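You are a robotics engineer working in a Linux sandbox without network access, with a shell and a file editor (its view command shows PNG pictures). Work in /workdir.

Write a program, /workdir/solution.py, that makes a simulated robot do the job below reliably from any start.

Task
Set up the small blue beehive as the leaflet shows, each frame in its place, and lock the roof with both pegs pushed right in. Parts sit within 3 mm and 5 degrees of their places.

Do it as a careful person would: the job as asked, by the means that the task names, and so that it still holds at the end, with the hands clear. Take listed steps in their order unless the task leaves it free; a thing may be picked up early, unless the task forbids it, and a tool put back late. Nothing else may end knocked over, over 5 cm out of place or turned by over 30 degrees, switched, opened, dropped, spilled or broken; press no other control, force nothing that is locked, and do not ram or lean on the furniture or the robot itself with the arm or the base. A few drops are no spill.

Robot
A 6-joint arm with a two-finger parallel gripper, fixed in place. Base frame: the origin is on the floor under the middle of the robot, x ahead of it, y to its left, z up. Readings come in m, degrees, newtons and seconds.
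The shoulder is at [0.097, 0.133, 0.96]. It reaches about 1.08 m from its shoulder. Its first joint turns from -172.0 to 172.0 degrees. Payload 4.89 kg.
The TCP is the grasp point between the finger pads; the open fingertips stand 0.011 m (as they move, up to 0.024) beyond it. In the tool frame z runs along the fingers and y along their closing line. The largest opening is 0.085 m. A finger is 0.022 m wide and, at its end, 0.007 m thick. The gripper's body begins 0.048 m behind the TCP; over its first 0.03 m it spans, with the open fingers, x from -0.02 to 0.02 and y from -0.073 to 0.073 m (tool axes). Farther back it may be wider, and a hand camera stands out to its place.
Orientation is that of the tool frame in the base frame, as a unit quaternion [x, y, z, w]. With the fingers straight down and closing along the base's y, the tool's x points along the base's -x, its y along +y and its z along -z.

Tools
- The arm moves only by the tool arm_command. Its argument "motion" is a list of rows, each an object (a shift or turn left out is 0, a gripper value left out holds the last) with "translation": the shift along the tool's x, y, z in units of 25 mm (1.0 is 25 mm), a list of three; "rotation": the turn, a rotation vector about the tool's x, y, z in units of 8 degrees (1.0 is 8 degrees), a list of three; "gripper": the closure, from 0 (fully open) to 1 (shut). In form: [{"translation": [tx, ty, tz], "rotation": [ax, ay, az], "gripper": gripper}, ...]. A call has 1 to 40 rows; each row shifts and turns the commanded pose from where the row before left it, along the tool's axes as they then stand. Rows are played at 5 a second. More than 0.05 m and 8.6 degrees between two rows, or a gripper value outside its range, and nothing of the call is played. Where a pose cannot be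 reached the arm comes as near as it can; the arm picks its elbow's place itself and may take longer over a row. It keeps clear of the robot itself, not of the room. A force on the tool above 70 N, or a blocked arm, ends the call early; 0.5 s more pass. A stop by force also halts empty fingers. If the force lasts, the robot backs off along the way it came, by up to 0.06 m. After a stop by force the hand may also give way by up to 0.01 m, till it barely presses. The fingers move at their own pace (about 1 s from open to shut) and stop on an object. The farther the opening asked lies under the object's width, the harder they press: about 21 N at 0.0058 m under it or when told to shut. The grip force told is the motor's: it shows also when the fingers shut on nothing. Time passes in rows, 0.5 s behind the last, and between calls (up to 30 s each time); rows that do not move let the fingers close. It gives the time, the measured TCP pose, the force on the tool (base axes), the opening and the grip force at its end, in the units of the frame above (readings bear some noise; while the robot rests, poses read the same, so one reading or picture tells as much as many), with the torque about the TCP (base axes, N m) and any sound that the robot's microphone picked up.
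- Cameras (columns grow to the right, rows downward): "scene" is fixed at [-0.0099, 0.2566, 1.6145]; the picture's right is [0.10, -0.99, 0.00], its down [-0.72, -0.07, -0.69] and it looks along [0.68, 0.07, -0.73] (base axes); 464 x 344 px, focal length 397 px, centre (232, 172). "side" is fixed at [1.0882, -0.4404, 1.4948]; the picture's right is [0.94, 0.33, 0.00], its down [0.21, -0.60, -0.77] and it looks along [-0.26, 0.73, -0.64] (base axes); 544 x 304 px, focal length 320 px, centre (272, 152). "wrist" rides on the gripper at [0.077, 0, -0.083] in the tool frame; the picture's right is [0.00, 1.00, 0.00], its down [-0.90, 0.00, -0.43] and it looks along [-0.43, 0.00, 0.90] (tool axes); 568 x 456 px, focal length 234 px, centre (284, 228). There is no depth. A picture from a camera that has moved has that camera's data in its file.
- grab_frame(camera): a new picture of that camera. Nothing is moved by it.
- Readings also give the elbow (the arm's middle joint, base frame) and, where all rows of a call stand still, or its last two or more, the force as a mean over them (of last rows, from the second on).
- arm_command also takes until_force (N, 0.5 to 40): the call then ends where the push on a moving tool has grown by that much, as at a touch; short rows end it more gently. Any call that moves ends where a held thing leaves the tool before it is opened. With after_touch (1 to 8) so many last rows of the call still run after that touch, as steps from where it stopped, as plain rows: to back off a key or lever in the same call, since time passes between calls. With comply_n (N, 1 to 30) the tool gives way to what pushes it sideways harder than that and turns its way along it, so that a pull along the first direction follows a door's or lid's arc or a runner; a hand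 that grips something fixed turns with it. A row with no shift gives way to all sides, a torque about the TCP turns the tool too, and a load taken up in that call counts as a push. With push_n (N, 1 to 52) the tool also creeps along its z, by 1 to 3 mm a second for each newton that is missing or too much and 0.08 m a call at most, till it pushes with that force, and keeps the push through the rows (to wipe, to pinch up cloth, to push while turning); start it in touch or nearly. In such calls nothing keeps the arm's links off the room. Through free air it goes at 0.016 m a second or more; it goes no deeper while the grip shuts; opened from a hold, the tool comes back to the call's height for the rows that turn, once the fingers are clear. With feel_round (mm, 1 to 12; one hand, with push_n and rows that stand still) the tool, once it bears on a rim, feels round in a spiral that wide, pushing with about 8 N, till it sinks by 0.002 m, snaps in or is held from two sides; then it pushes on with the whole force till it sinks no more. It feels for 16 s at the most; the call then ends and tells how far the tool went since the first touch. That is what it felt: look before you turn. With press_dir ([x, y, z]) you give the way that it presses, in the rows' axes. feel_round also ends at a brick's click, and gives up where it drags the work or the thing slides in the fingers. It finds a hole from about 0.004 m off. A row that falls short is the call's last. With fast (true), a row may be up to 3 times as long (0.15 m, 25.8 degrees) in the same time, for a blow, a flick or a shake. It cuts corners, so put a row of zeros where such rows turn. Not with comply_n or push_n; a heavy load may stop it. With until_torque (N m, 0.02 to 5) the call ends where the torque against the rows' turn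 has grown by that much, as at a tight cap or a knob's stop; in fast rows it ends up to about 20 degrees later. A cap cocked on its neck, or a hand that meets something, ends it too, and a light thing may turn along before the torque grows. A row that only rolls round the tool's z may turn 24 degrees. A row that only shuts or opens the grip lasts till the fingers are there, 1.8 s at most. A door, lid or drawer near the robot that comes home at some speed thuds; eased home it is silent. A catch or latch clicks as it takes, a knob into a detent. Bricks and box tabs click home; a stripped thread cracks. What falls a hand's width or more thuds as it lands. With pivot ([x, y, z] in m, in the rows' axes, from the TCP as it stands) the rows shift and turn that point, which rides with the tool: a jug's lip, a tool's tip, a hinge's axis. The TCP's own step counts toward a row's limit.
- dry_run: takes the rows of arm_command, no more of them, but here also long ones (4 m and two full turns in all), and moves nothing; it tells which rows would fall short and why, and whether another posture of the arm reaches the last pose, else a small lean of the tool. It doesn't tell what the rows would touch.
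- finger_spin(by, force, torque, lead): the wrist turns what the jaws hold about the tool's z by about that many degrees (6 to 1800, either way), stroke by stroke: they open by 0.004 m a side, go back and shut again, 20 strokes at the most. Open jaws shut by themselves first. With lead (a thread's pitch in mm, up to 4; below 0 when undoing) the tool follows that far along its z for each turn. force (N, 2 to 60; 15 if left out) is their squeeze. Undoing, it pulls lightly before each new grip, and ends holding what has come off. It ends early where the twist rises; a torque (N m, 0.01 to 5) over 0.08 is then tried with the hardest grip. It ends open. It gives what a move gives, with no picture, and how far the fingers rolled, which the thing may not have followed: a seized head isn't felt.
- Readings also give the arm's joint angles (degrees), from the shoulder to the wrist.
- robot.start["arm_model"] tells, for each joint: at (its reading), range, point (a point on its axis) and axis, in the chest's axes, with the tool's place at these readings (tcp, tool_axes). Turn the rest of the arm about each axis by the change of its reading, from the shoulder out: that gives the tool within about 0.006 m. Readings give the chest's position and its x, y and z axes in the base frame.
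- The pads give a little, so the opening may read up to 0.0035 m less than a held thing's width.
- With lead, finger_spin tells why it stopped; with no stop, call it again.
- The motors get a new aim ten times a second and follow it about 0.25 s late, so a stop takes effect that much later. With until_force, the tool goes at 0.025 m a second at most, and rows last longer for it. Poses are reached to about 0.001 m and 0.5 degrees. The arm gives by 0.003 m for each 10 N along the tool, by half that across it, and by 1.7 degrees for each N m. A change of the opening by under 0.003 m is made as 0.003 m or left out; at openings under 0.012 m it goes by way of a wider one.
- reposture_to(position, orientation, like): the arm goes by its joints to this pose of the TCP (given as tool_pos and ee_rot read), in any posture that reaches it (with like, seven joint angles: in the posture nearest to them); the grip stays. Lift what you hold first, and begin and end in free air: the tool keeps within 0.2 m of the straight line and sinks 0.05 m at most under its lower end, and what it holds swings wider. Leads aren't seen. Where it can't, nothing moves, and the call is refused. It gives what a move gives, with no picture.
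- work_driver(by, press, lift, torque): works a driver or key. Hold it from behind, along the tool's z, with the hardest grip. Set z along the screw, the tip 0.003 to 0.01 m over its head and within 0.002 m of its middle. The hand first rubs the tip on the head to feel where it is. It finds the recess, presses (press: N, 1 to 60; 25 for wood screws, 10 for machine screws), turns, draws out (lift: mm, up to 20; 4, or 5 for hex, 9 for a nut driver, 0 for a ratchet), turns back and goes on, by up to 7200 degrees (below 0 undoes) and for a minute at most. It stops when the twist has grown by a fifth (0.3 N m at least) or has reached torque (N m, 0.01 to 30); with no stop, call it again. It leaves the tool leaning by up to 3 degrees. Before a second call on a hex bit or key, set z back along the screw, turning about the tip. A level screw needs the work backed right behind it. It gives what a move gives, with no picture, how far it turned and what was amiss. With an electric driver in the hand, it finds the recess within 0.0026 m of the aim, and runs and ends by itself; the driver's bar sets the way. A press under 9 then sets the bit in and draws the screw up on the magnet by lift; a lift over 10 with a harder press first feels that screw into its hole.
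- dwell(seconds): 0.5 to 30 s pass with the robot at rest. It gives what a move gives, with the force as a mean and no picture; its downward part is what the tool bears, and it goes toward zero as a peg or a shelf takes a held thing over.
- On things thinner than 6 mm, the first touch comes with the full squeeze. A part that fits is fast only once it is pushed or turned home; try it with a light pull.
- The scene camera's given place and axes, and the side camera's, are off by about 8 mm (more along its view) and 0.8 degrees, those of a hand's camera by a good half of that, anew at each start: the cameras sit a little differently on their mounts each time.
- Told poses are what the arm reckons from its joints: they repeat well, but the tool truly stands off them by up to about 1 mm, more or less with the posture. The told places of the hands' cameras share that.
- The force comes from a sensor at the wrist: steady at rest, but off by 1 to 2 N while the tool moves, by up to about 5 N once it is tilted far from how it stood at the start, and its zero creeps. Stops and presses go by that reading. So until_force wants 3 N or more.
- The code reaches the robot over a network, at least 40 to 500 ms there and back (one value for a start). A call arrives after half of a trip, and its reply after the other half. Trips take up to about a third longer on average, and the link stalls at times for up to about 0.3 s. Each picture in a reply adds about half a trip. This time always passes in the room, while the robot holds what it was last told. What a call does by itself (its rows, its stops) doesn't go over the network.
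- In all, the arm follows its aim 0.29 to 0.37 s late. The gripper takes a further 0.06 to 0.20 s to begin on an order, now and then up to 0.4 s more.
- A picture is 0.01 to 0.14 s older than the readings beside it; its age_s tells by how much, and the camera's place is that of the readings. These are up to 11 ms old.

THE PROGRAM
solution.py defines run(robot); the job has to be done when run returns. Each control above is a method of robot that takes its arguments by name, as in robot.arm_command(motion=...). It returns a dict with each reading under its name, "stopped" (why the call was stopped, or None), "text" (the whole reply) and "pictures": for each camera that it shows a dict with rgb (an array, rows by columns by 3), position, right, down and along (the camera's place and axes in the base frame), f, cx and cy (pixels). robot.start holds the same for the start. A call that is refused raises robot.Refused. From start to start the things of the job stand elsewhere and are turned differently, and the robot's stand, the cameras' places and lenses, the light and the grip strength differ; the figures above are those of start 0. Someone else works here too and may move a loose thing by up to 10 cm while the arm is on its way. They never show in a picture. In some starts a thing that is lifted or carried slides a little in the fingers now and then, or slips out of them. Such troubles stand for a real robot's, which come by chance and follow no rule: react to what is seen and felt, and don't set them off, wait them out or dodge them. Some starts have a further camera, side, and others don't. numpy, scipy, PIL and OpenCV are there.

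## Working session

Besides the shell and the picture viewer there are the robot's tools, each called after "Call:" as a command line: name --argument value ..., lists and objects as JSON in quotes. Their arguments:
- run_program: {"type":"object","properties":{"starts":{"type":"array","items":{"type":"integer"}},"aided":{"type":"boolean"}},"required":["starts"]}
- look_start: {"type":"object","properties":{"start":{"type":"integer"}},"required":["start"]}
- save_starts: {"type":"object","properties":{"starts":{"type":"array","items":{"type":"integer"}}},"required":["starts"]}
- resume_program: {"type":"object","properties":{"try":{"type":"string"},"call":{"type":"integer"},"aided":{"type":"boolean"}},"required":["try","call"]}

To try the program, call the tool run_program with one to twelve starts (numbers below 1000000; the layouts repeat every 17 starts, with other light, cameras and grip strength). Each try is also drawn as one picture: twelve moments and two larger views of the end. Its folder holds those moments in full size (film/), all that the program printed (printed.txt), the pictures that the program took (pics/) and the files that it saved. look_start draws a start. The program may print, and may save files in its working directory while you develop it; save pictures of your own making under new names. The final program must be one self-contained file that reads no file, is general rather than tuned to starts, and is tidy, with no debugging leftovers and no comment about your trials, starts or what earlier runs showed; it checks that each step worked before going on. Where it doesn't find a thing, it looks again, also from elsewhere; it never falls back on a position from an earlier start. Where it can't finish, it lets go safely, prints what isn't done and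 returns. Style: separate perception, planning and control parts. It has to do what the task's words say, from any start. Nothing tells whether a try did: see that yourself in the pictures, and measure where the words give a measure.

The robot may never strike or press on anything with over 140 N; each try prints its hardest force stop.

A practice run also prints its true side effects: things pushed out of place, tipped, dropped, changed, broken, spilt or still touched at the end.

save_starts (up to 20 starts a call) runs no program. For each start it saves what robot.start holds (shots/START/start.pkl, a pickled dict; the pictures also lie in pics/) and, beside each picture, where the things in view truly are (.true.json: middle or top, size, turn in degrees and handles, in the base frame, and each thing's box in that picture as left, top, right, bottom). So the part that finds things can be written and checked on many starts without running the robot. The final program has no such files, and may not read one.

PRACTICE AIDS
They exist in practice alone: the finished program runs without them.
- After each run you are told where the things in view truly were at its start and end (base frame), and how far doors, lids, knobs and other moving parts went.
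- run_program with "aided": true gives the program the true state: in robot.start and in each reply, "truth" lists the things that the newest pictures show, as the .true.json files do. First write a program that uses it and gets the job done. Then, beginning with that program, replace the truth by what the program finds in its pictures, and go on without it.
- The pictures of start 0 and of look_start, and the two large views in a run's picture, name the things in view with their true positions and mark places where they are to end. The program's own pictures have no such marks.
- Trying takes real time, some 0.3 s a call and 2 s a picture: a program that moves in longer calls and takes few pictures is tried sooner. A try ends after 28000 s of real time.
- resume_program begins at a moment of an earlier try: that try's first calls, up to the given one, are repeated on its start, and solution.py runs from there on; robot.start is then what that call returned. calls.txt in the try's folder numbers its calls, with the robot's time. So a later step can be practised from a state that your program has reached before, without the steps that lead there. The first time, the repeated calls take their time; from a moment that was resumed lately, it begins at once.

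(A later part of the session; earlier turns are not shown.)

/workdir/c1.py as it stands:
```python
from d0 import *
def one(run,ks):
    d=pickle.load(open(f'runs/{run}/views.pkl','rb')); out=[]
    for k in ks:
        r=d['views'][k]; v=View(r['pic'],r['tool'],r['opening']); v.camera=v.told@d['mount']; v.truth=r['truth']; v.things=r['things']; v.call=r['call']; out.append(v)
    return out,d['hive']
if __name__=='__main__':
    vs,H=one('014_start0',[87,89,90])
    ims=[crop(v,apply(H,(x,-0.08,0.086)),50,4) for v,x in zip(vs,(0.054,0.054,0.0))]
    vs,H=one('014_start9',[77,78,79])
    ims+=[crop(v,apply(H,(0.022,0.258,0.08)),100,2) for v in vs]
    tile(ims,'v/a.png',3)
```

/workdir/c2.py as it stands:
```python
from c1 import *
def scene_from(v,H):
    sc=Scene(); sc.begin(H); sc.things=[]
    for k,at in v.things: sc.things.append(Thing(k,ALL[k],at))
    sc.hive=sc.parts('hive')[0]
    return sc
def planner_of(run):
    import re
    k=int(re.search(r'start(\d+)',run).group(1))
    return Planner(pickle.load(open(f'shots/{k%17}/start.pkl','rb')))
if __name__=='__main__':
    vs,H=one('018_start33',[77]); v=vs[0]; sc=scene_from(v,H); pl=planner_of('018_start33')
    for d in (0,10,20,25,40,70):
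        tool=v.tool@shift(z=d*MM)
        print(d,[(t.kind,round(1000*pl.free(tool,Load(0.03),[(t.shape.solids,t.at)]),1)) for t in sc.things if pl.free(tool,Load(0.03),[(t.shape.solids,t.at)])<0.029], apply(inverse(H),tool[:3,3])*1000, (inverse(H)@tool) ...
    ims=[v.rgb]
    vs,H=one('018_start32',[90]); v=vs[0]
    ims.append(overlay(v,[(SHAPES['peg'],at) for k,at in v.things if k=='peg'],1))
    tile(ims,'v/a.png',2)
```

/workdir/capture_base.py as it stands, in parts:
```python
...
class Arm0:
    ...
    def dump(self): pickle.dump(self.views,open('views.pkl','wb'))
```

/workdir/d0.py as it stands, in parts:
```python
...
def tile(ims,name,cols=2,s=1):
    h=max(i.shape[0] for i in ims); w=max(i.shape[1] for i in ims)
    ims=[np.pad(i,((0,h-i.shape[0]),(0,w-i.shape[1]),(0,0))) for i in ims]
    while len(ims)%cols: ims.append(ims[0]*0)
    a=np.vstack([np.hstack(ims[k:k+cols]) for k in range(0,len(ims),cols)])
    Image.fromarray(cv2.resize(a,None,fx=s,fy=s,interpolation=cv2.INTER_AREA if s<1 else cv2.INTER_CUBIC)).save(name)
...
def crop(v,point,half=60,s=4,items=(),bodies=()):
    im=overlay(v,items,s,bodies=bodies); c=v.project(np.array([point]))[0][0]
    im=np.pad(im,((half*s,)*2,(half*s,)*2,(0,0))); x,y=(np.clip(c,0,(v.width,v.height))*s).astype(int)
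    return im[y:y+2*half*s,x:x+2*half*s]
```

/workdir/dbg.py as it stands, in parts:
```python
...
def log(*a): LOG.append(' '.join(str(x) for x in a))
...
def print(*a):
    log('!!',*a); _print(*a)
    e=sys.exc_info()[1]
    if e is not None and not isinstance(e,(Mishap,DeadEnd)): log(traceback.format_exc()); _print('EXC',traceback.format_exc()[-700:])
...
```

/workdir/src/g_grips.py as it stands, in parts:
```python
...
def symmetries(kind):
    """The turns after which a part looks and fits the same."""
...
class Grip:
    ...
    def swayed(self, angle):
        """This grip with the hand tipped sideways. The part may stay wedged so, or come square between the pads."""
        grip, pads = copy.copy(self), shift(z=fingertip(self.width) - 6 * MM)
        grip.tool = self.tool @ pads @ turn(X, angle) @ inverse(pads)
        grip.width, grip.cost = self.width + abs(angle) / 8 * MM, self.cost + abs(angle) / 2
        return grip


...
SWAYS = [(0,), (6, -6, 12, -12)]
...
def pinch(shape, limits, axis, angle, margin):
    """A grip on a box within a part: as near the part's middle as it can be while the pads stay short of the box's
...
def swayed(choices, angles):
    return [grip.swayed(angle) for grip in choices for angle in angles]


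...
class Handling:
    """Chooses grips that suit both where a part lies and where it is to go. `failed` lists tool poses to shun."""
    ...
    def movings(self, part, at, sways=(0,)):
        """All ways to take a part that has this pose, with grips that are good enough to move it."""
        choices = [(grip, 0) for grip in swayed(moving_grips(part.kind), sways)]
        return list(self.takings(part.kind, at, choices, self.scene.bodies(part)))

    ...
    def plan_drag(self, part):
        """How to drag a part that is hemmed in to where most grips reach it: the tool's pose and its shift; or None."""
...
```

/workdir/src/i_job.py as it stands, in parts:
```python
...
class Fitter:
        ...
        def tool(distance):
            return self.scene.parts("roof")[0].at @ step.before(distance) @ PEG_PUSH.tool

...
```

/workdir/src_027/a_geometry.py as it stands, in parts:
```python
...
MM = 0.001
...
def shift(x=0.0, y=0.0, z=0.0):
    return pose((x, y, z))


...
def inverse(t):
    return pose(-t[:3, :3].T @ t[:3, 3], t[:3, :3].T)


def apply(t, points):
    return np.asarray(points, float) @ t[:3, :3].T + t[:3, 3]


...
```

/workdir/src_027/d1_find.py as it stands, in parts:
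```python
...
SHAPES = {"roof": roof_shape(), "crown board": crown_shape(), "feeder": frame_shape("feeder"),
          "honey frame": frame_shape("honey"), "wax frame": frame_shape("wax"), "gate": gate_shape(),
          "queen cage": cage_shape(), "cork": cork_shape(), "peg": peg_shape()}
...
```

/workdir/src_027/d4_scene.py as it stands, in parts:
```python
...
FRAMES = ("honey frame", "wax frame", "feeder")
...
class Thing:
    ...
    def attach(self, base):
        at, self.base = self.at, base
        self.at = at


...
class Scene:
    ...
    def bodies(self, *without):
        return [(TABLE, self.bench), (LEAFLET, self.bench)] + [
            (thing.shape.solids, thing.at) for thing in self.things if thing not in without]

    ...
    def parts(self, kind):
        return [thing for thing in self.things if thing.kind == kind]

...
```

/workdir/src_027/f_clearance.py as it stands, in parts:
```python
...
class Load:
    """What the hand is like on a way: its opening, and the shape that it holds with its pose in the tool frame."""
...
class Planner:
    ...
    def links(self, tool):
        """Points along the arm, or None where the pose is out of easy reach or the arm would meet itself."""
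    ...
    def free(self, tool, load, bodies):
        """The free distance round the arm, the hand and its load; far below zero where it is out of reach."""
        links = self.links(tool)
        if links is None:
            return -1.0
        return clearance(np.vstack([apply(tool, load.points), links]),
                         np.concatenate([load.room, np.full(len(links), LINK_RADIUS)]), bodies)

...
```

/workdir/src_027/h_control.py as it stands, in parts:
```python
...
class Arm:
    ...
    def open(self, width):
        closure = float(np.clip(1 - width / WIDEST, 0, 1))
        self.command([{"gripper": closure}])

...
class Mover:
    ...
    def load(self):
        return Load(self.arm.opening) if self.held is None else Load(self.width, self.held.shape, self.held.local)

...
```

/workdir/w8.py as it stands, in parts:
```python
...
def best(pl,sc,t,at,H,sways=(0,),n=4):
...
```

```bash
cd /workdir && grep -n -E "DROP|!!|drag|take|plan|gave" runs/031_start9/log.txt | cut -c1-200 | head -70; cat dbg.py | head -120
```

```text
3:   plan honey frame in slot 1 z1.0 cost 3.0 w22 open36 at [-229.0 30.2 96.9 0.0 -0.0 0.1]
10:DROP honey frame row 17 of 20 w 0.0
11:!! honey frame in slot 1: the honey frame slipped out
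16:   plan None
17:   plan aside None
18:   plan_drag [69.  0.  0.]
27:!! honey frame in slot 1: the hand cannot get at the honey frame
30:   plan None
31:   plan aside None
32:   plan_drag [41.  0.  0.]
43:!! honey frame in slot 1: the hand cannot get at the honey frame
46:   plan honey frame in slot 1 z1.0 cost 3.0 w22 open36 at [-321.1 30.6 97.3 0.0 0.0 -0.1]
60:!! honey frame in slot 1: the honey frame met something on its way
71:   plan None
72:   plan aside None
73:   plan_drag [41.  0.  0.]
82:!! honey frame in slot 1: the hand cannot get at the honey frame
85:   plan honey frame in slot 1 z1.0 cost 3.5 w22 open36 at [-320.4 30.2 96.9 -0.0 0.0 -0.0]
99:!! honey frame in slot 1: the honey frame met something on its way
110:   plan None
111:   plan aside None
112:   plan_drag [41.  0.  0.]
123:!! honey frame in slot 1: the hand cannot get at the honey frame
126:   plan honey frame in slot 1 z1.0 cost 6.0 w22 open36 at [-320.6 30.3 97.0 -0.0 0.0 -0.5]
138:!! honey frame in slot 1: the honey frame met something on its way
139:!! DEAD too many tries at: honey frame in slot 1
140:!! the hive is set up and locked


# ---- development wrapper (not part of the final program)
import pickle, time, traceback
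LOG=[]; VIEWS=[]; TRUTH={}
def log(*a): LOG.append(' '.join(str(x) for x in a))
def s6(t):
    d=untwist(t); return '['+' '.join('%.1f'%x for x in np.r_[d[:3]*1000,np.degrees(d[3:])])+']'
class Spy:
    def __init__(self,robot): self.r=robot; self.start=robot.start; self.Refused=robot.Refused; self.n=0; self.clock=0; self.last=None
    def __getattr__(self,name):
        def call(**k):
            r=getattr(self.r,name)(**k); self.n+=1; self.last=r; self.clock=r.get('clock',self.clock)
            if name=='arm_command' and (r.get('stopped') or 'sound' in r or 'heard' in r.get('text','')):
                log(f'   #{self.n} stopped={r.get("stopped")} F={np.round(r["force"],1)} M={np.round(r["moment"],2)} w={r["gripper_width"]}',{k:r[k] for k in r if 'sound' in k or 'heard' in k})
            return r
        return call
def wrap_method(cls,name,before=None,after=None):
    f=getattr(cls,name)
    def g(self,*a,**k):
        c=before(self,*a,**k) if before else None
        r=f(self,*a,**k)
        if after: after(self,c,r,*a,**k)
        return r
    setattr(cls,name,g)
LASTFIT=[]
_fit=fit
def fit(*a,**k):
    r=_fit(*a,**k)
    if isinstance(r,Fit): LASTFIT.append(r)
    return r
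def fits_text():
    t=' '.join(f'{f.support:.2f}/{f.count}' for f in LASTFIT[:9]); LASTFIT.clear(); return t
def _look(self,c,v):
    v.number=len(VIEWS)
    things=[(t.kind,t.at) for t in JOB.scene.things]
    VIEWS.append(dict(pic=self.robot.last['pictures']['wrist'],tool=v.tool,opening=v.opening,mount=self.mount,truth=self.robot.last.get('truth'),things=things,call=self.robot.n,tag=''))
wrap_method(Arm,'look',after=_look)
def _pre(self,thing,*a,**k): LASTFIT.clear(); return thing.at
def _vn(v): return [x.number for x in v] if isinstance(v,list) else v.number
for _n in ('track','track_held','track_placed','refit'):
    wrap_method(Scene,_n,_pre,lambda self,c,r,thing,v,*a,_n=_n: log(f'   {_n} {thing.kind} v{_vn(v)} {r if not isinstance(r,np.ndarray) else "firm" if r is a[0] else "SLID "+s6(inverse(a[0])@r)} d={s6(inverse(c)@thing.at)}',fits_text()))
wrap_method(Scene,'gone',_pre,lambda self,c,r,thing,v: log(f'   gone {thing.kind} v{v.number}',fits_text()) if r else None)
wrap_method(Scene,'add_parts',lambda self,*a: list(self.things),lambda self,c,r,*a: log('   found',[(t.kind,s6(inverse(self.bench)@t.at)) for t in self.things if t not in c],'missing',self.missing()))
wrap_method(Scene,'stray',after=lambda self,c,r,kind,v,m: log(f'   stray {kind} v{_vn(v)} near',(apply(inverse(self.bench),m)[:2]*1000).round(),r and f'{(apply(inverse(self.bench),r.middle)*1000).round()} tilt {np.degrees(np.arccos(min(1,r.at[2,2]))):.0f}'))
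wrap_method(Arm,'feel',after=lambda self,c,r,end,*a,**k: log(f'   #{self.robot.n} feel {r} left={s6(inverse(self.at)@end)} F={np.round(self.robot.last["force"],1)} M={np.round(self.robot.last["moment"],2)}') if not r or a[0]!=8 else None)
wrap_method(Arm,'follow',after=lambda self,c,r,legs,*a: log(f'   #{self.robot.n} follow {r} left={s6(inverse(self.at)@legs[-1].along(1))}') if not r or VERBOSE else None)
wrap_method(Arm,'trim',after=lambda self,c,r,end,axes,slack: log(f'   #{self.robot.n} trim n={self.robot.n-c[0]} from={c[1]} to={(axes@(end-self.at)[:3,3]*1000).round(2)}'),before=lambda self,end,axes,slack:(self.robot.n,(axes@(end-self.at)[:3,3]*1000).round(2)))
wrap_method(Arm,'shut',after=lambda self,c,r: log(f'   #{self.robot.n} shut {self.opening*1000:.1f}'))
wrap_method(Job,'carry_out',before=lambda self,step: log(f'== {step.name} #{self.mover.arm.robot.n} t={self.mover.arm.robot.clock:.0f}'))
wrap_method(Job,'lock',before=lambda self: log(f'== lock #{self.mover.arm.robot.n} t={self.mover.arm.robot.clock:.0f}'))
wrap_method(Handling,'plan',after=lambda self,c,r,part,step: log('   plan',r and f'{r[1].name} z{r[1].place[2,2]:.1f} cost {r[0].cost:.1f} w{r[0].grip.width*1000:.0f} open{r[0].opening*1000:.0f} at {s6(inverse(self.scene.bench)@part.at)}'))
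wrap_method(Fitter,'let_go',before=lambda self,step: self.mover.held,after=lambda self,c,r,step: log(f'   let_go {r is not None} off={s6(inverse(self.scene.parts(step.site)[0].at@step.place)@c.at)}'))
wrap_method(Fitter,'slide_in',after=lambda self,c,r,step,*n: log(f'   slide_in {step.kind} {n} FAILED') if not r else None)
wrap_method(Fitter,'push_home',after=lambda self,c,r,step: log(f'   push {r}'))
wrap_method(Fitter,'empty_hand',before=lambda self: log(f'   recover held={self.mover.held.kind} holds={self.mover.holds()} part',(apply(inverse(self.scene.bench),self.mover.held.middle)*1000).round()) if self.mover.held else None)
_print=print
import sys
def print(*a):
    log('!!',*a); _print(*a)
    e=sys.exc_info()[1]
    if e is not None and not isinstance(e,(Mishap,DeadEnd)): log(traceback.format_exc()); _print('EXC',traceback.format_exc()[-700:])
wrap_method(Handling,'blocker',after=lambda self,c,r,part,step: log('   blocker',r.kind) if r else None)
VERBOSE=False
def run(robot):
    global JOB
    JOB=Job(Spy(robot)); t=time.time()
    try: JOB.run()
    except Exception: print(traceback.format_exc()[-900:])
    _print('real %.0fs cpu %.0fs'%(time.time()-t,time.process_time()))
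    open('log.txt','w').write('\n'.join(LOG)+'\n')
    pickle.dump(dict(views=VIEWS,hive=JOB.scene.bench,mount=JOB.mover.arm.mount),open('views.pkl','wb'))
wrap_method(Handling,'plan_drag',after=lambda self,c,r,part: log('   plan_drag',r and (self.scene.bench[:3,:3].T@r[1]*1000).round()))
wrap_method(Handling,'plan_aside',after=lambda self,c,r,part: log('   plan aside',r and f'z{r[1].place[2,2]:.1f} cost {r[0].cost:.1f} w{r[0].grip.width*1000:.0f} open{r[0].opening*1000:.0f}'))
```

```bash
cd /workdir && sed -n 9,46p runs/031_start9/log.txt | cut -c1-200; cat > x2.py <<'E'
from w8 import *
vs,H=one('031_start9',[24,25,26,27,28,30,36,37,38])
sc=scene_from(vs[2],H); t=min(sc.parts('honey frame'),key=lambda t:np.linalg.norm(t.middle-apply(H,(-0.07,0,0.07))))
tile([crop(v,apply(H,(-0.07,0,0.11)),70,3) for v in vs],'v/a.png',3)
E
python x2.py
```

```text
   #42 shut 0.0
DROP honey frame row 17 of 20 w 0.0
!! honey frame in slot 1: the honey frame slipped out
   recover held=honey frame holds=False part [-71.   0. 180.]
   stray honey frame v[18, 19, 20, 21, 22] near [-71.   0.] [-71.   0.  76.] tilt 1
   refit honey frame v[18, 19, 20, 21, 22, 23, 24, 25] True d=[0.2 0.1 0.1 0.0 -0.0 0.1] 0.88/1578 0.88/1579 0.59/1165 0.59/1165 0.88/1579 0.88/1579 0.88/1475
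== honey frame in slot 1 #60 t=172
   plan None
   plan aside None
   plan_drag [69.  0.  0.]
   #61 shut 0.0
   track honey frame v[26] True d=[0.2 0.3 -0.2 -0.0 0.0 0.1] 0.94/177
   #64 stopped=stopped in row 9: the force on the tool changed by as much as was asked; the commanded pose now lies on the row's line, as far along as the tool got F=[ 0.  -0.1  1.2] M=[0.02 0.   0.  
   #64 feel False left=[-0.5 -0.3 5.6 -0.3 -0.0 -0.1] F=[ 0.  -0.1  1.2] M=[0.02 0.   0.  ]
   #65 feel True left=[-0.4 -0.2 2.7 -0.3 -0.0 -0.1] F=[-0.9 -0.5  4.5] M=[0.01 0.   0.  ]
   refit honey frame v[27, 28, 29] False d=[0.0 0.0 0.0 0.0 0.0 0.0] 0.13/653 0.12/650 0.09/474 0.10/473 0.16/654 0.16/654
   stray honey frame v[30, 31, 32, 33, 34] near [-3. -0.] [-70.  -2.  71.] tilt 4
   refit honey frame v[30, 31, 32, 33, 34, 35, 36, 37] True d=[-0.0 0.2 0.4 0.0 -0.0 -0.1] 0.84/1743 0.84/1742 0.50/1254 0.50/1254 0.84/1742 0.84/1742 0.84/1598
!! honey frame in slot 1: the hand cannot get at the honey frame
== honey frame in slot 1 #89 t=293
   track hive v[38, 39, 40] True d=[-0.1 0.0 0.1 0.0 0.0 0.1] 0.89/2043
   plan None
   plan aside None
   plan_drag [41.  0.  0.]
   #96 shut 0.0
   track honey frame v[41] True d=[0.1 0.3 0.0 0.0 -0.0 -0.0] 0.90/168
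   #99 stopped=stopped in row 10: the force on the tool changed by as much as was asked; the commanded pose now lies on the row's line, as far along as the tool got F=[0.  0.1 0.8] M=[-0.01  0.02  0.0
   #99 feel False left=[0.4 0.1 5.4 -0.3 -0.0 0.1] F=[0.  0.1 0.8] M=[-0.01  0.02  0.01]
   #100 feel True left=[0.4 0.1 2.5 -0.3 -0.0 0.1] F=[-0.7  0.   4. ] M=[-0.07  0.    0.  ]
   #101 stopped=stopped in row 5: the force on the tool changed by as much as was asked; the commanded pose now lies on the row's line, as far along as the tool got F=[ 0.8 -2.   2.2] M=[ 0.1  -0.08  
   #101 feel False left=[-33.5 0.2 0.7 -0.3 -0.0 -0.3] F=[ 0.8 -2.   2.2] M=[ 0.1  -0.08  0.01]
   refit honey frame v[42, 43, 44] False d=[0.0 0.0 0.0 0.0 0.0 0.0] 0.41/599 0.43/600 0.64/376 0.64/376 0.44/594 0.44/594
   stray honey frame v[45, 46, 47, 48, 49] near [-62.  -2.] [-67.  -2.  72.] tilt 4
   refit honey frame v[45, 46, 47, 48, 49, 50, 51, 52] True d=[0.3 0.4 -0.1 0.0 0.0 0.2] 0.85/1435 0.81/1427 0.50/1123 0.50/1123 0.81/1427 0.81/1427 0.85/1304
!! honey frame in slot 1: the hand cannot get at the honey frame
== honey frame in slot 1 #124 t=425
   track hive v[53, 54, 55] True d=[0.0 0.2 0.0 -0.0 -0.0 -0.0] 0.89/2037
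   plan honey frame in slot 1 z1.0 cost 3.0 w22 open36 at [-321.1 30.6 97.3 0.0 0.0 -0.1]
```

View /workdir/v/a.png

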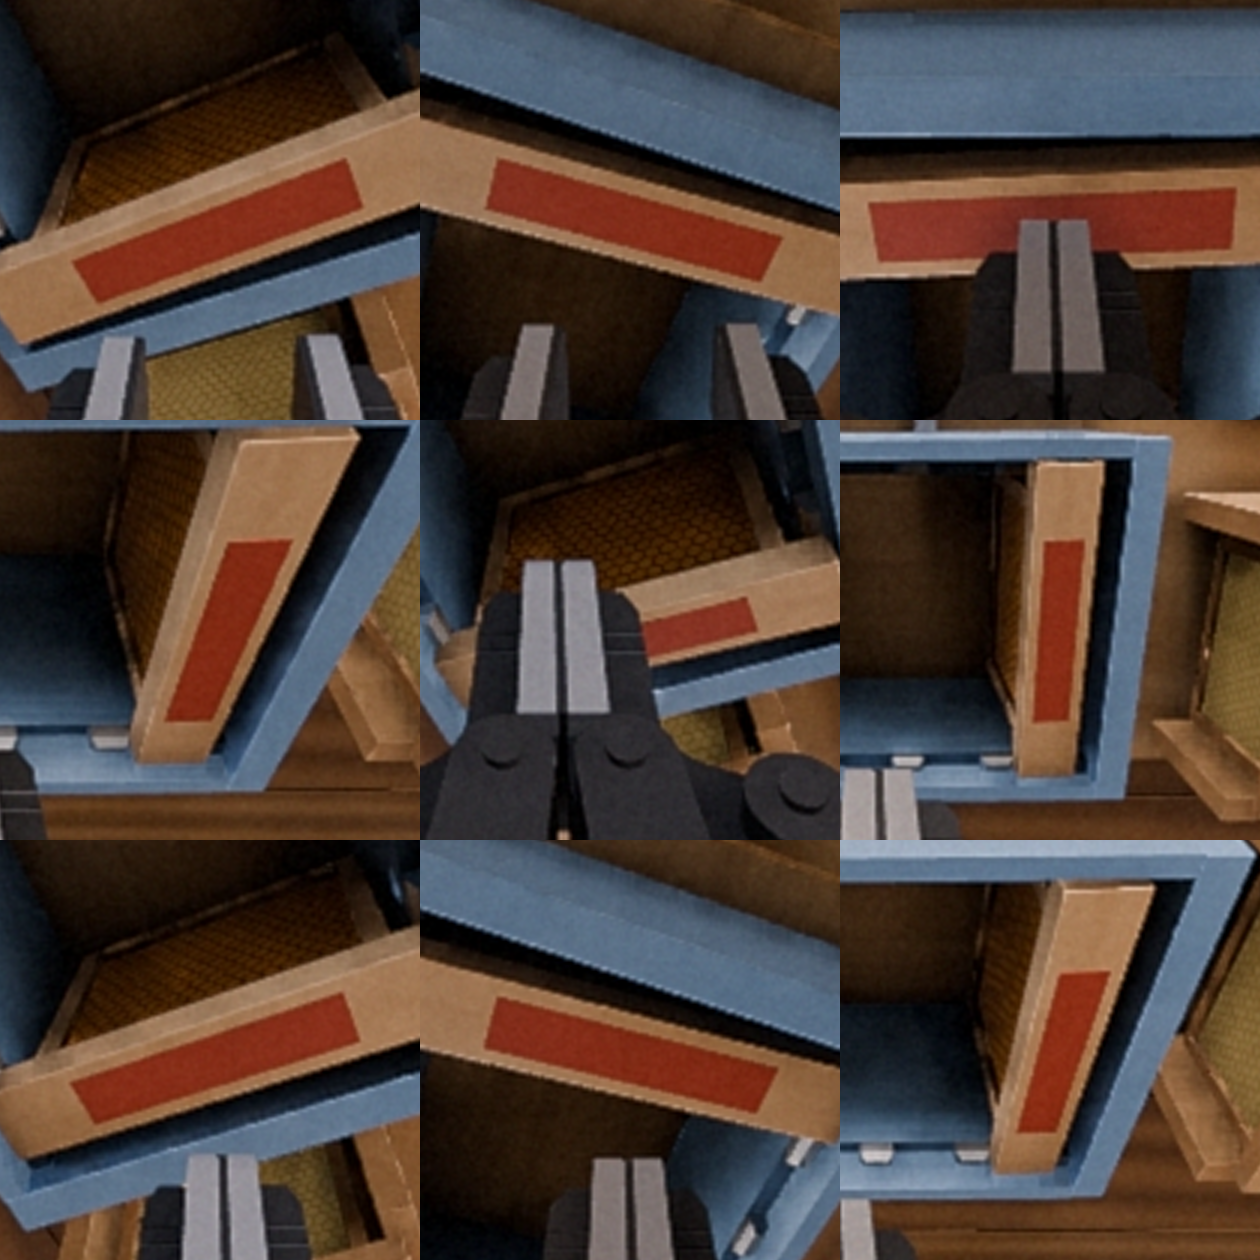

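```bash
cd /workdir && ls drops | head; ls runs | sed 's/_start.*//' | sort | uniq -c | tr '\n' ' '; cat drop0.py frames_only.py; cat sm.py; nproc; free -g | head -2; df -h /workdir | tail -1
```

```text
0.pkl
1.pkl
10.pkl
11.pkl
12.pkl
13.pkl
14.pkl
15.pkl
16.pkl
17.pkl
     10 008       9 009       4 012       1 013      12 014      12 015       8 016       3 017      12 018      12 019      12 020      12 021       1 022      12 023      12 024      12 025       2 026      12 027       1 029       1 030      12 031 # ---- injected drops (development only)
import random
RNG=random.Random(); PLAN={}; NOW=[None]
def _go(self,step):
    if not PLAN:
        RNG.seed(int(self.scout.start['pictures']['wrist']['rgb'].sum()))
        for k in RNG.sample(DROPSTEPS,NDROPS): PLAN[k]=1
        PLAN[-1]=0
    NOW[0]=self.steps.index(step)
wrap_method(Job,'carry_out',before=_go)
_follow=Mover.follow
def _follow2(self,legs):
    if self.held is None or not PLAN.get(NOW[0]) or sum(l.length for l in legs)<0.08: return _follow(self,legs)
    PLAN[NOW[0]]-=1; poses=[]
    for leg in legs:
        shares=np.linspace(0,1,int(max(leg.length/0.02,leg.angle/4))+3)[1:]
        poses+=[leg.along(s*s*(3-2*s)) for s in shares]
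    n=RNG.randint(2,min(len(poses)-1,MAXROW))
    path=[self.arm.aim,*poses[:n+2]]
    rows=[{"translation":(s[:3]/ROW_SHIFT).tolist(),"rotation":(np.degrees(s[3:])/ROW_TURN).tolist()} for s in (untwist(inverse(a)@b) for a,b in zip(path,path[1:]))]
    rows[n]['gripper']=float(1-(self.width+0.006)/WIDEST)
    self.arm.note(self.arm.robot.arm_command(motion=rows+[STILL]*2)); self.arm.aim=self.arm.at
    self.arm.shut()
    log('DROP',self.held.kind,'row',n,'of',len(poses),'w',self.arm.opening); _print('DROP',self.held.kind,'row',n,'of',len(poses))
    self.check_hold()
    raise Mishap('injected drop, still held')
Mover.follow=_follow2
_init=Job.__init__
def _init2(self,robot):
    _init(self,robot); self.steps=self.steps[1:6]; self.lock=lambda: (self.recheck(self.steps,self.scout.check_hive()),setattr(self,'locked',True))
Job.__init__=_init2
_work=Job.work
def _work2(self):
    while True:
        try: return _work(self)
        except DeadEnd as e:
            print('DEAD',e); bad=next((s for s in self.steps if s.part is None),None)
            if bad is None or len(self.steps)<2: raise
            self.steps=[s for s in self.steps if s is not bad and not (s.part is None and s.kind==bad.kind)]; PLAN.clear(); PLAN[-1]=0; return
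Job.work=_work2
"""summary of a run: python sm.py 019"""
import sys,glob,re
for d in sorted(glob.glob(f'runs/{sys.argv[1]}_start*'),key=lambda d:int(d.split('start')[1])):
    try: L=open(d+'/log.txt').read().split('\n')
    except OSError: continue
    if len(sys.argv)>2 and d.split('start')[1] not in sys.argv[2:]: continue
    print('#####',d); on=False
    for i,l in enumerate(L):
        if l.startswith('DROP') or l.startswith('!!'): on=True
        if on and re.search(r'^DROP|^!!|stray|refit|plan |let_go|gone',l):
            l=re.sub(r'v\[(\d+).*?(\d+)\]',r'v\1-\2',l); l=re.sub(r'(\d\.\d\d/\d+ )(\d\.\d\d/\d+ )(.*)',r'\1\2',l); l=re.sub(r'\.\d(?=[ \]])','',l).replace('-0 ','0 ')
            print(i+1,l.strip()[:130])
        if 'let_go True' in l: on=False
2
               total        used        free      shared  buff/cache   available
Mem:               3           0           2           0           1           3
/dev/vda        252G   21G   61G  25% /
```

```bash
cd /workdir && cat > x3.py <<'E'
# collect scenes with fallen frames
from c2 import *
import glob,re
out=[]
for d in sorted(glob.glob('runs/0[123]*_start*')):
    n=int(d[5:8])
    if n<18: continue
    try: L=open(d+'/log.txt').read().split('\n'); D=pickle.load(open(d+'/views.pkl','rb'))
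    except Exception: continue
    H=D['hive']; seen=[]
    for l in L:
        m=re.match(r'\s+refit (honey frame|wax frame|feeder) v\[.*?(\d+)\] True',l)
        if not m: continue
        k=int(m.group(2))+1
        if k>=len(D['views']): continue
        things=D['views'][k]['things']
        for i,(kind,at) in enumerate(things):
            if kind!=m.group(1): continue
            loc=inverse(H)@at; mid=apply(loc,SHAPES[kind].middle)
            seated=loc[2,2]>0.998 and (abs(loc[2,3]-0.110)<0.002 and abs(mid[0])<0.08 or abs(loc[2,3]-0.097)<0.002)
            if seated or any(np.linalg.norm(mid-s)<0.004 for s in seen): continue
            seen.append(mid); out.append((d[5:],k,H,things,i))
pickle.dump(out,open('fallen.pkl','wb')); print(len(out))
E
python x3.py
```

```text
77
```

```bash
cd /workdir && cat > x4.py <<'E'
from c2 import *
import sys
class V: pass
def load(c):
    run,k,H,things,i=c; V.things=things; sc=scene_from(V,H); t=sc.things[i]
    for o in sc.things:
        m=apply(inverse(H),o.middle)
        if o is not t and (o.kind in FRAMES and abs(m[2]-0.0675)<0.002 and abs(m[0])<0.08 or o.kind=='gate' and np.linalg.norm(m[:2]-(0,-0.072))<0.004): o.attach(sc.hive)
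    return sc,t,Handling(planner_of(run),sc),H
C=pickle.load(open('fallen.pkl','rb'))
if __name__=='__main__':
  part=int(sys.argv[1])
  for n,c in enumerate(C):
    if n%2!=part or len(sys.argv)>2 and str(n) not in sys.argv[2:]: continue
    sc,t,h,H=load(c); t0=time.time()
    a=len(h.movings(t,t.at)); b=len(h.movings(t,t.at,SWAYS[1])) if a<3 else -1
    L=inverse(H)@t.at
    print(n,c[0],c[1],t.kind,(apply(inverse(H),t.middle)*1000).round(),'z',L[:3,2].round(2),'x',L[:3,0].round(2),a,b,'%.0fs'%(time.time()-t0),flush=True)
E
(python x4.py 0 > x4_0.txt & python x4.py 1 > x4_1.txt; wait); sort -n x4_0.txt x4_1.txt
```

```text
0 018_start20 57 honey frame [51. -1. 74.] z [-0.35  0.01  0.94] x [0.94 0.   0.35] 66 -1 5s
1 018_start26 75 wax frame [-132.   25.   42.] z [-0.47 -0.    0.88] x [0.88 0.04 0.47] 44 -1 4s
2 018_start37 54 feeder [-266.   31.   57.] z [-0.    0.04  1.  ] x [ 1.    0.03 -0.  ] 76 -1 5s
3 019_start39 43 honey frame [-274.   33.  140.] z [-0.    0.01  1.  ] x [ 1. -0.  0.] 68 -1 4s
4 019_start43 61 wax frame [-93.  15. 159.] z [0.   0.01 1.  ] x [ 1.   -0.01 -0.  ] 102 -1 5s
5 019_start44 37 honey frame [-270.   40.  140.] z [-0.  0.  1.] x [ 1. -0.  0.] 98 -1 5s
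6 019_start47 53 feeder [-169.   25.   41.] z [-0.99  0.15  0.08] x [ 0.02  0.59 -0.8 ] 0 0 4s
7 019_start48 32 honey frame [-205.   29.   59.] z [ 0. -0.  1.] x [ 1.   -0.04 -0.  ] 0 2 5s
8 019_start48 88 wax frame [-131.   45.   42.] z [-0.03  0.01  1.  ] x [ 0.98 -0.2   0.03] 2 87 10s
9 019_start48 113 wax frame [-184.   33.   11.] z [1.   0.01 0.02] x [ 0.02  0.   -1.  ] 0 0 1s
10 019_start49 39 honey frame [-33.  25. 124.] z [ 0.99 -0.1  -0.01] x [-0.   -0.08  1.  ] 16 -1 1s
11 019_start49 55 honey frame [-122. -169.   55.] z [ 0.17 -0.97  0.15] x [-0.99 -0.17 -0.  ] 157 -1 9s
12 019_start49 71 honey frame [ 38.   5. 120.] z [-0.09  0.51  0.86] x [-0.94  0.24 -0.24] 124 -1 6s
13 019_start49 95 wax frame [-145.   -2.   55.] z [ 0.23 -0.96  0.15] x [0.89 0.27 0.36] 102 -1 7s
14 019_start49 106 wax frame [ -23. -170.   42.] z [ 0.03 -0.02  1.  ] x [-0.04 -1.   -0.01] 102 -1 5s
15 020_start54 32 honey frame [-249.   26.   58.] z [0.25 0.   0.97] x [ 0.97 -0.02 -0.25] 39 -1 4s
16 020_start54 71 honey frame [-226.   29.   96.] z [ 0.   -0.61  0.79] x [1.   0.02 0.02] 80 -1 4s
17 020_start55 65 feeder [-51.  22. 155.] z [-0.   -0.08  1.  ] x [1.   0.02 0.  ] 112 -1 6s
18 020_start56 53 honey frame [-230.   27.   99.] z [-0.35 -0.59  0.73] x [ 0.91 -0.01  0.42] 88 -1 5s
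19 020_start56 93 wax frame [-157.   25.   91.] z [-0.99 -0.01  0.16] x [-0.16  0.   -0.99] 14 -1 1s
20 020_start58 69 wax frame [-15.  26. 124.] z [1.   0.07 0.03] x [-0.03 -0.05  1.  ] 16 -1 1s
21 020_start60 32 honey frame [-140.   -1.   42.] z [0. 0. 1.] x [ 1.  0. -0.] 1 3 9s
22 020_start61 66 wax frame [-86.  30. 158.] z [-0.01 -0.01  1.  ] x [1.   0.   0.01] 98 -1 5s
23 020_start62 32 feeder [-291.   27.   57.] z [0.04 0.05 1.  ] x [ 0.99 -0.11 -0.03] 0 5 12s
24 020_start62 35 honey frame [-250.   28.   59.] z [ 0.28 -0.04  0.96] x [ 0.96  0.05 -0.28] 44 -1 3s
25 021_start52 49 wax frame [-346.   29.   60.] z [-0.   -0.01  1.  ] x [1. 0. 0.] 67 -1 4s
26 021_start52 68 feeder [ 20.  11. 155.] z [-0.   -0.07  1.  ] x [ 1.   -0.01  0.  ] 112 -1 6s
27 021_start55 52 wax frame [-133.   21.   41.] z [-0.44  0.    0.9 ] x [0.9  0.04 0.44] 46 -1 4s
28 021_start55 143 feeder [-41.  31. 156.] z [ 0.   -0.08  1.  ] x [-0.91 -0.41 -0.03] 112 -1 5s
29 021_start57 37 honey frame [-132.   39.   42.] z [0. 0. 1.] x [ 1. -0. -0.] 1 22 13s
30 021_start57 62 wax frame [-368.   36.  100.] z [ 0.   -0.64  0.77] x [-1. -0.  0.] 87 -1 4s
31 021_start58 84 feeder [-212.   33.   59.] z [-0.06  0.    1.  ] x [ 1.   -0.01  0.06] 84 -1 5s
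32 021_start58 94 feeder [-171.   29.   11.] z [ 1.   -0.01 -0.  ] x [-0.   -0.02 -1.  ] 0 0 1s
33 021_start59 78 honey frame [-70.  24. 156.] z [-0.01 -0.07  1.  ] x [0.99 0.13 0.02] 98 -1 4s
34 021_start62 60 honey frame [-214.   29.   99.] z [ 0.03 -0.55  0.83] x [0.94 0.31 0.17] 80 -1 5s
35 021_start62 79 wax frame [-19.  10.  60.] z [ 0.98 -0.12  0.12] x [ 0.17  0.72 -0.67] 0 3 2s
36 021_start62 105 wax frame [   8. -184.   10.] z [ 0.98 -0.19  0.02] x [-0.01  0.04  1.  ] 8 -1 0s
37 021_start62 124 wax frame [ 176. -144.   55.] z [ 0.03 -0.99  0.15] x [-1.   -0.03  0.  ] 224 -1 12s
38 023_start64 48 honey frame [-27.  -5. 118.] z [-0.03 -0.52  0.85] x [ 1.   -0.01  0.02] 134 -1 7s
39 023_start68 56 wax frame [-141.   12.   42.] z [-0.36 -0.07  0.93] x [0.91 0.18 0.36] 51 -1 4s
40 023_start70 53 feeder [-177.   29.   96.] z [-0.08 -0.59  0.8 ] x [ 0.98 -0.18 -0.03] 90 -1 5s
41 023_start73 76 wax frame [-213.   26.  101.] z [ 0.29 -0.65  0.7 ] x [ 0.9  -0.07 -0.44] 106 -1 6s
42 030_start121 4 wax frame [-148.   33.   11.] z [1.   0.05 0.02] x [ 0.02  0.01 -1.  ] 0 2 1s
43 030_start121 34 wax frame [-187. -171.   55.] z [ 0.   -0.99  0.15] x [1.   0.01 0.01] 194 -1 12s
44 030_start121 69 wax frame [-85. -63. 158.] z [ 0.01 -0.01  1.  ] x [-0.9  -0.44 -0.  ] 102 -1 5s
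45 031_start0 26 honey frame [-208.   28.   59.] z [0.01 0.01 1.  ] x [ 1.   -0.   -0.01] 0 2 8s
46 031_start0 41 wax frame [-137.   43.   42.] z [-0.42  0.04  0.91] x [ 0.9  -0.11  0.42] 54 -1 4s
47 031_start0 70 wax frame [-171.    3.   53.] z [-0.99  0.04  0.15] x [-0.11 -0.87 -0.47] 20 -1 4s
48 031_start0 109 feeder [-56.  22. 155.] z [ 0.01 -0.08  1.  ] x [ 1.    0.01 -0.  ] 112 -1 5s
49 031_start1 26 honey frame [-137.   17.   42.] z [-0. -0.  1.] x [ 1.   -0.01  0.  ] 1 21 7s
50 031_start1 105 honey frame [-36.  -4. 114.] z [ 0.   -0.47  0.88] x [1.   0.01 0.  ] 86 -1 5s
51 031_start10 26 honey frame [-141.  -20.   43.] z [-0.07 -0.05  1.  ] x [-0.94 -0.33 -0.09] 0 16 12s
52 031_start10 77 wax frame [-76.   4. 152.] z [ 0.06 -0.01  1.  ] x [ 1.    0.   -0.06] 98 -1 4s
53 031_start10 98 wax frame [-93.  31. 159.] z [ 0.   -0.01  1.  ] x [ 1.   -0.01 -0.  ] 96 -1 5s
54 031_start11 43 honey frame [-190.   37.  140.] z [-0.01  0.    1.  ] x [ 1.   -0.01  0.01] 60 -1 3s
55 031_start11 76 wax frame [-163.   27.    9.] z [ 1.   -0.01  0.02] x [-0.02 -0.04  1.  ] 0 0 1s
56 031_start2 64 wax frame [-203.   29.  101.] z [ 0.08 -0.6   0.8 ] x [-0.99  0.01  0.11] 114 -1 5s
57 031_start3 36 honey frame [-136.   23.   49.] z [-0.07  0.16  0.99] x [ 0.96 -0.26  0.11] 20 -1 3s
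58 031_start3 53 wax frame [-193.   27.   55.] z [0.09 0.01 1.  ] x [ 1.   -0.02 -0.09] 71 -1 5s
59 031_start3 74 feeder [-186.   35.   43.] z [-0.99 -0.13  0.08] x [ 0.14 -0.59  0.79] 0 0 7s
60 031_start4 36 honey frame [-206.   30.   60.] z [-0.01  0.01  1.  ] x [ 1.   -0.01  0.01] 0 2 7s
61 031_start4 71 wax frame [-15.   3. 109.] z [ 0.09  0.76 -0.64] x [-0.81  0.43  0.4 ] 60 -1 4s
62 031_start4 120 feeder [-88.  32. 158.] z [0.   0.01 1.  ] x [ 1.    0.01 -0.  ] 132 -1 7s
63 031_start5 27 honey frame [-212.   30.   59.] z [-0.15  0.03  0.99] x [0.99 0.03 0.15] 8 -1 2s
64 031_start5 47 wax frame [-191.   26.   57.] z [ 0.03 -0.04  1.  ] x [ 1.    0.04 -0.03] 70 -1 5s
65 031_start5 63 wax frame [-323.   28.   96.] z [ 0.03 -0.59  0.8 ] x [0.99 0.1  0.04] 70 -1 3s
66 031_start5 79 feeder [ -79. -136.   18.] z [-1.   -0.03 -0.01] x [ 0.01  0.12 -0.99] 6 -1 0s
67 031_start6 26 honey frame [-246.   27.   58.] z [ 0.22 -0.    0.98] x [ 0.97  0.03 -0.22] 35 -1 4s
68 031_start6 42 honey frame [-89.  33. 159.] z [-0.01  0.01  1.  ] x [1.   0.01 0.01] 102 -1 5s
69 031_start6 82 feeder [-227.   27.   97.] z [ 0.01 -0.56  0.83] x [0.99 0.12 0.08] 154 -1 8s
70 031_start7 60 wax frame [-342.   34.   60.] z [ 0.1 -0.   1. ] x [ 1.   -0.01 -0.1 ] 98 -1 6s
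71 031_start7 76 feeder [-255.   31.   59.] z [-0.   -0.01  1.  ] x [1. 0. 0.] 86 -1 5s
72 031_start8 32 honey frame [-61.  26. 156.] z [-0.01 -0.08  1.  ] x [1.   0.1  0.01] 96 -1 5s
73 031_start8 48 wax frame [-186.   30.   55.] z [0.06 0.   1.  ] x [ 1.   -0.04 -0.06] 62 -1 4s
74 031_start8 81 feeder [ 15.   5. 152.] z [-0. -0.  1.] x [1.   0.03 0.  ] 132 -1 6s
75 031_start9 26 honey frame [-71.   0.  76.] z [-0.01 -0.    1.  ] x [-1.   -0.04 -0.01] 0 0 8s
76 031_start9 38 honey frame [-70.  -2.  72.] z [-0.02  0.07  1.  ] x [-1.   -0.03 -0.02] 0 0 8s
```

```bash
cd /workdir && cat > x5.py <<'E'
from x4 import *
from w8 import best
for n in map(int,sys.argv[1:]):
    sc,t,h,H=load(C[n]); t0=time.time(); print(n,C[n][0],t.kind,(apply(inverse(H),t.middle)*1000).round(),'hive',H[:2,3].round(2))
    best(h.planner,sc,t,t.at,H,n=2); best(h.planner,sc,t,t.at,H,SWAYS[1],n=2)
    r=h.plan_drag(t); print('  drag',r and (H[:3,:3].T@r[1]*1000).round(),'%.0fs'%(time.time()-t0),flush=True)
E
(python x5.py 6 9 > x4_0.txt & python x5.py 32 59 > x4_1.txt; wait); cat x4_0.txt x4_1.txt | cut -c1-200
```

```text
6 019_start47 feeder [-169.   25.   41.] hive [0.6  0.41]
   -3.9 w12 [-196.   73.   78.] [-0.14 -0.46 -0.87] [('rack', -3.9)]
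   -4.4 w12 [-195.   75.   79.] [-0.12 -0.31 -0.94] [('rack', -4.4)]
   0.3 w24 [-166.   53.   60.] [-0.55 -0.51 -0.66] [('rack', 0.3)]
   -0.4 w24 [-166.   54.   61.] [-0.55 -0.51 -0.66] [('rack', -0.4)]
  drag [ 5. -0.  0.] 14s
9 019_start48 wax frame [-184.   33.   11.] hive [0.67 0.48]
   -4.9 w12 [-146.  -26.   11.] [ 0.01  0.71 -0.7 ] [('hive', -1.9), ('rack', -4.9)]
   -8.3 w12 [-146.  -27.   10.] [ 0.01  0.58 -0.82] [('hive', -8.3), ('rack', -6.5)]
   -5.3 w14 [-145.  -26.   11.] [ 0.22  0.7  -0.68] [('hive', -0.3), ('board', 1.0), ('rack', -5.3)]
   -5.7 w13 [-146.  -26.   11.] [ 0.11  0.71 -0.7 ] [('hive', -3.5), ('rack', -5.7)]
  drag None 14s
32 021_start58 feeder [-171.   29.   11.] hive [0.57 0.45]
   -8.8 w12 [-134.   91.    3.] [-0.   -0.1  -0.99] [('hive', -7.4), ('rack', -8.8), ('honey frame', 0.4)]
   -9.8 w12 [-135.  -33.    5.] [ 0.    0.07 -1.  ] [('hive', -9.8), ('rack', -8.5), ('honey frame', -7.8)]
   -1.9 w14 [-134.  -30.   11.] [ 0.21  0.68 -0.7 ] [('hive', -1.9), ('rack', -1.6)]
   -5.9 w13 [-135.  -30.   11.] [ 0.11  0.69 -0.71] [('hive', -5.9), ('rack', 0.8)]
  drag None 17s
59 031_start3 feeder [-186.   35.   43.] hive [0.57 0.3 ]
   -3.1 w12 [-225.   73.   81.] [-0.01 -0.47 -0.88] [('rack', -3.1)]
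   -3.4 w12 [-226.   75.   81.] [-0.03 -0.31 -0.95] [('rack', -3.4)]
   -2.7 w13 [-225.   73.   81.] [ 0.1  -0.45 -0.89] [('rack', -2.7)]
   -2.9 w13 [-225.   73.   81.] [ 0.1  -0.45 -0.89] [('rack', -2.9)]
  drag None 45s
```

```bash
cd /workdir && cat > x6.py <<'E'
from x4 import *
def lug_grips(kind,margins=(1.3,3,5)):
    out=[]
    for sign,angle,m in itertools.product((1,-1),range(0,360,5),margins):
        g=pinch(SHAPES[kind],((-11,11),(48,60),(-12,0)),sign*Z,angle,m*MM)
        if g: g.tag=(sign,angle,m); out.append(g)
    return out
def top(pl,sc,t,at,H,G,sways,steep=-0.25,n=1):
    out=[]; bodies=sc.bodies(t)
    for sym in symmetries(t.kind):
        for g in G:
            if (at@sym@g.tool)[2,2]>steep: continue
            for s in sways:
                gs=g.swayed(s); tool=at@sym@gs.tool
                if tool[2,2]<steep and pl.links(tool) is not None: out.append((pl.free(tool,Load(gs.width+0.006),bodies),tool,gs,s))
    out.sort(key=lambda o:-o[0])
    return ['%.1f %s sway %d dir %s %s'%(f*1000,g.tag,s,(inverse(H)@tool)[:3,2].round(2),[(x.kind,round(float(1000*q),1)) for x in sc.things if x is not t and (q:=pl.free(tool,Load(g.width+0.006),[(x.shape.solids,x.at)]))<f+0.001]) for f,tool,g,s in out[:n]]
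if __name__=='__main__':
  for n in map(int,sys.argv[1:]):
    sc,t,h,H=load(C[n]); G=lug_grips(t.kind); print(n,len(G),C[n][0],(apply(inverse(H),t.middle)*1000).round())
    L=inverse(H)@t.at
    for topx in (-135,-130,-125,-120):
      for y in (24,30,36):
        at=H@shift(topx*MM-L[0,3],y*MM-L[1,3])@L
        print('  ',topx,y,top(h.planner,sc,t,at,H,G,(0,6,-6,12,-12,18,-18)),flush=True)
E
(python x6.py 9 55 > x4_0.txt & python x6.py 32 > x4_1.txt; wait); cat x4_0.txt x4_1.txt | cut -c1-200
```

```text
9 128 019_start48 [-184.   33.   11.]
   -135 24 ["-2.2 (-1, 55, 5) sway 6 dir [ 0.12  0.58 -0.81] [('rack', -2.2)]"]
   -135 30 ["-2.4 (-1, 45, 3) sway 6 dir [ 0.11  0.71 -0.7 ] [('rack', -2.4)]"]
   -135 36 ["-4.4 (-1, 40, 3) sway 6 dir [ 0.11  0.77 -0.63] [('board', -4.1), ('rack', -4.4)]"]
   -130 24 ["-0.5 (-1, 45, 3) sway 12 dir [ 0.22  0.7  -0.68] [('hive', -0.1), ('rack', -0.5)]"]
   -130 30 ["-2.2 (-1, 45, 3) sway 12 dir [ 0.22  0.7  -0.68] [('rack', -2.2)]"]
   -130 36 ["-4.9 (-1, 45, 3) sway 12 dir [ 0.22  0.7  -0.68] [('hive', -4.9), ('rack', -4.2)]"]
   -125 24 ["-0.4 (-1, 50, 3) sway 18 dir [ 0.32  0.62 -0.72] [('hive', 0.3), ('board', -0.4)]"]
   -125 30 ["-1.8 (1, 80, 5) sway 18 dir [-0.29 -0.16 -0.94] [('hive', -1.1), ('rack', -1.8)]"]
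   -125 36 ["-2.6 (1, 85, 5) sway 18 dir [-0.29 -0.08 -0.95] [('hive', -2.6), ('rack', -1.7)]"]
   -120 24 ["-3.1 (-1, 45, 3) sway 18 dir [ 0.32  0.68 -0.66] [('board', -3.1)]"]
   -120 30 ["-1.1 (1, 80, 5) sway 18 dir [-0.29 -0.16 -0.94] [('hive', -1.1)]"]
   -120 36 ["-2.4 (1, 85, 5) sway 12 dir [-0.19 -0.08 -0.98] [('hive', -2.2), ('rack', -2.4)]"]
55 128 031_start11 [-163.   27.    9.]
   -135 24 ["-2.7 (-1, 55, 5) sway 6 dir [ 0.13  0.6  -0.79] [('rack', -2.7)]"]
   -135 30 ["-3.2 (-1, 50, 3) sway 6 dir [ 0.13  0.67 -0.73] [('rack', -3.2)]"]
   -135 36 ["-6.3 (-1, 50, 3) sway 0 dir [ 0.02  0.67 -0.74] [('hive', -6.3)]"]
   -130 24 ["-1.3 (-1, 60, 5) sway 12 dir [ 0.23  0.52 -0.82] [('hive', -0.7), ('board', -1.1), ('rack', -1.3)]"]
   -130 30 ["-3.3 (-1, 55, 5) sway 12 dir [ 0.23  0.59 -0.77] [('hive', -2.9), ('rack', -3.3)]"]
   -130 36 ["-4.6 (-1, 50, 3) sway 6 dir [ 0.13  0.67 -0.73] [('hive', -4.6), ('rack', -4.4)]"]
   -125 24 ["-2.1 (-1, 55, 5) sway 18 dir [ 0.33  0.57 -0.75] [('board', -2.1)]"]
   -125 30 ["-3.8 (-1, 55, 5) sway 18 dir [ 0.33  0.57 -0.75] [('rack', -3.8)]"]
   -125 36 ["-6.8 (-1, 280, 5) sway -6 dir [-0.08 -0.13 -0.99] [('rack', -6.8)]"]
   -120 24 ["-2.6 (-1, 55, 5) sway 18 dir [ 0.33  0.57 -0.75] [('hive', -2.6), ('board', -2.1)]"]
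   -120 30 ["-4.8 (-1, 55, 5) sway 18 dir [ 0.33  0.57 -0.75] [('hive', -4.8), ('rack', -3.8)]"]
   -120 36 ["-6.4 (-1, 280, 5) sway -6 dir [-0.08 -0.13 -0.99] [('rack', -6.4)]"]
32 116 021_start58 [-171.   29.   11.]
   -135 24 ["-2.9 (-1, 55, 5) sway 6 dir [ 0.11  0.56 -0.82] [('rack', -2.9)]"]
   -135 30 ["-3.1 (-1, 45, 3) sway 6 dir [ 0.11  0.69 -0.71] [('rack', -3.1)]"]
   -135 36 ["-2.6 (-1, 290, 5) sway -12 dir [-0.21 -0.35 -0.91] [('hive', -2.6)]"]
   -130 24 ["-0.9 (-1, 55, 5) sway 12 dir [ 0.21  0.55 -0.81] [('hive', -0.9), ('rack', -0.9)]"]
   -130 30 ["-2.7 (-1, 45, 3) sway 12 dir [ 0.21  0.68 -0.7 ] [('rack', -2.7)]"]
   -130 36 ["1.3 (-1, 290, 5) sway -6 dir [-0.11 -0.35 -0.93] [('hive', 2.2), ('rack', 1.3)]"]
   -125 24 ["0.9 (-1, 45, 3) sway 18 dir [ 0.31  0.66 -0.68] [('hive', 1.1), ('board', 0.9), ('rack', 1.7)]"]
   -125 30 ["-0.5 (1, 75, 5) sway 18 dir [-0.31 -0.26 -0.91] [('board', -0.5)]"]
   -125 36 ["2.2 (-1, 290, 5) sway -6 dir [-0.11 -0.35 -0.93] [('hive', 2.2), ('board', 2.6), ('rack', 2.5)]"]
   -120 24 ["-0.4 (1, 70, 5) sway 18 dir [-0.31 -0.34 -0.89] [('board', -0.4)]"]
   -120 30 ["-0.4 (1, 70, 5) sway 18 dir [-0.31 -0.34 -0.89] [('board', -0.4)]"]
   -120 36 ["2.2 (-1, 290, 5) sway -6 dir [-0.11 -0.35 -0.93] [('hive', 2.2), ('board', 2.6)]"]
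```

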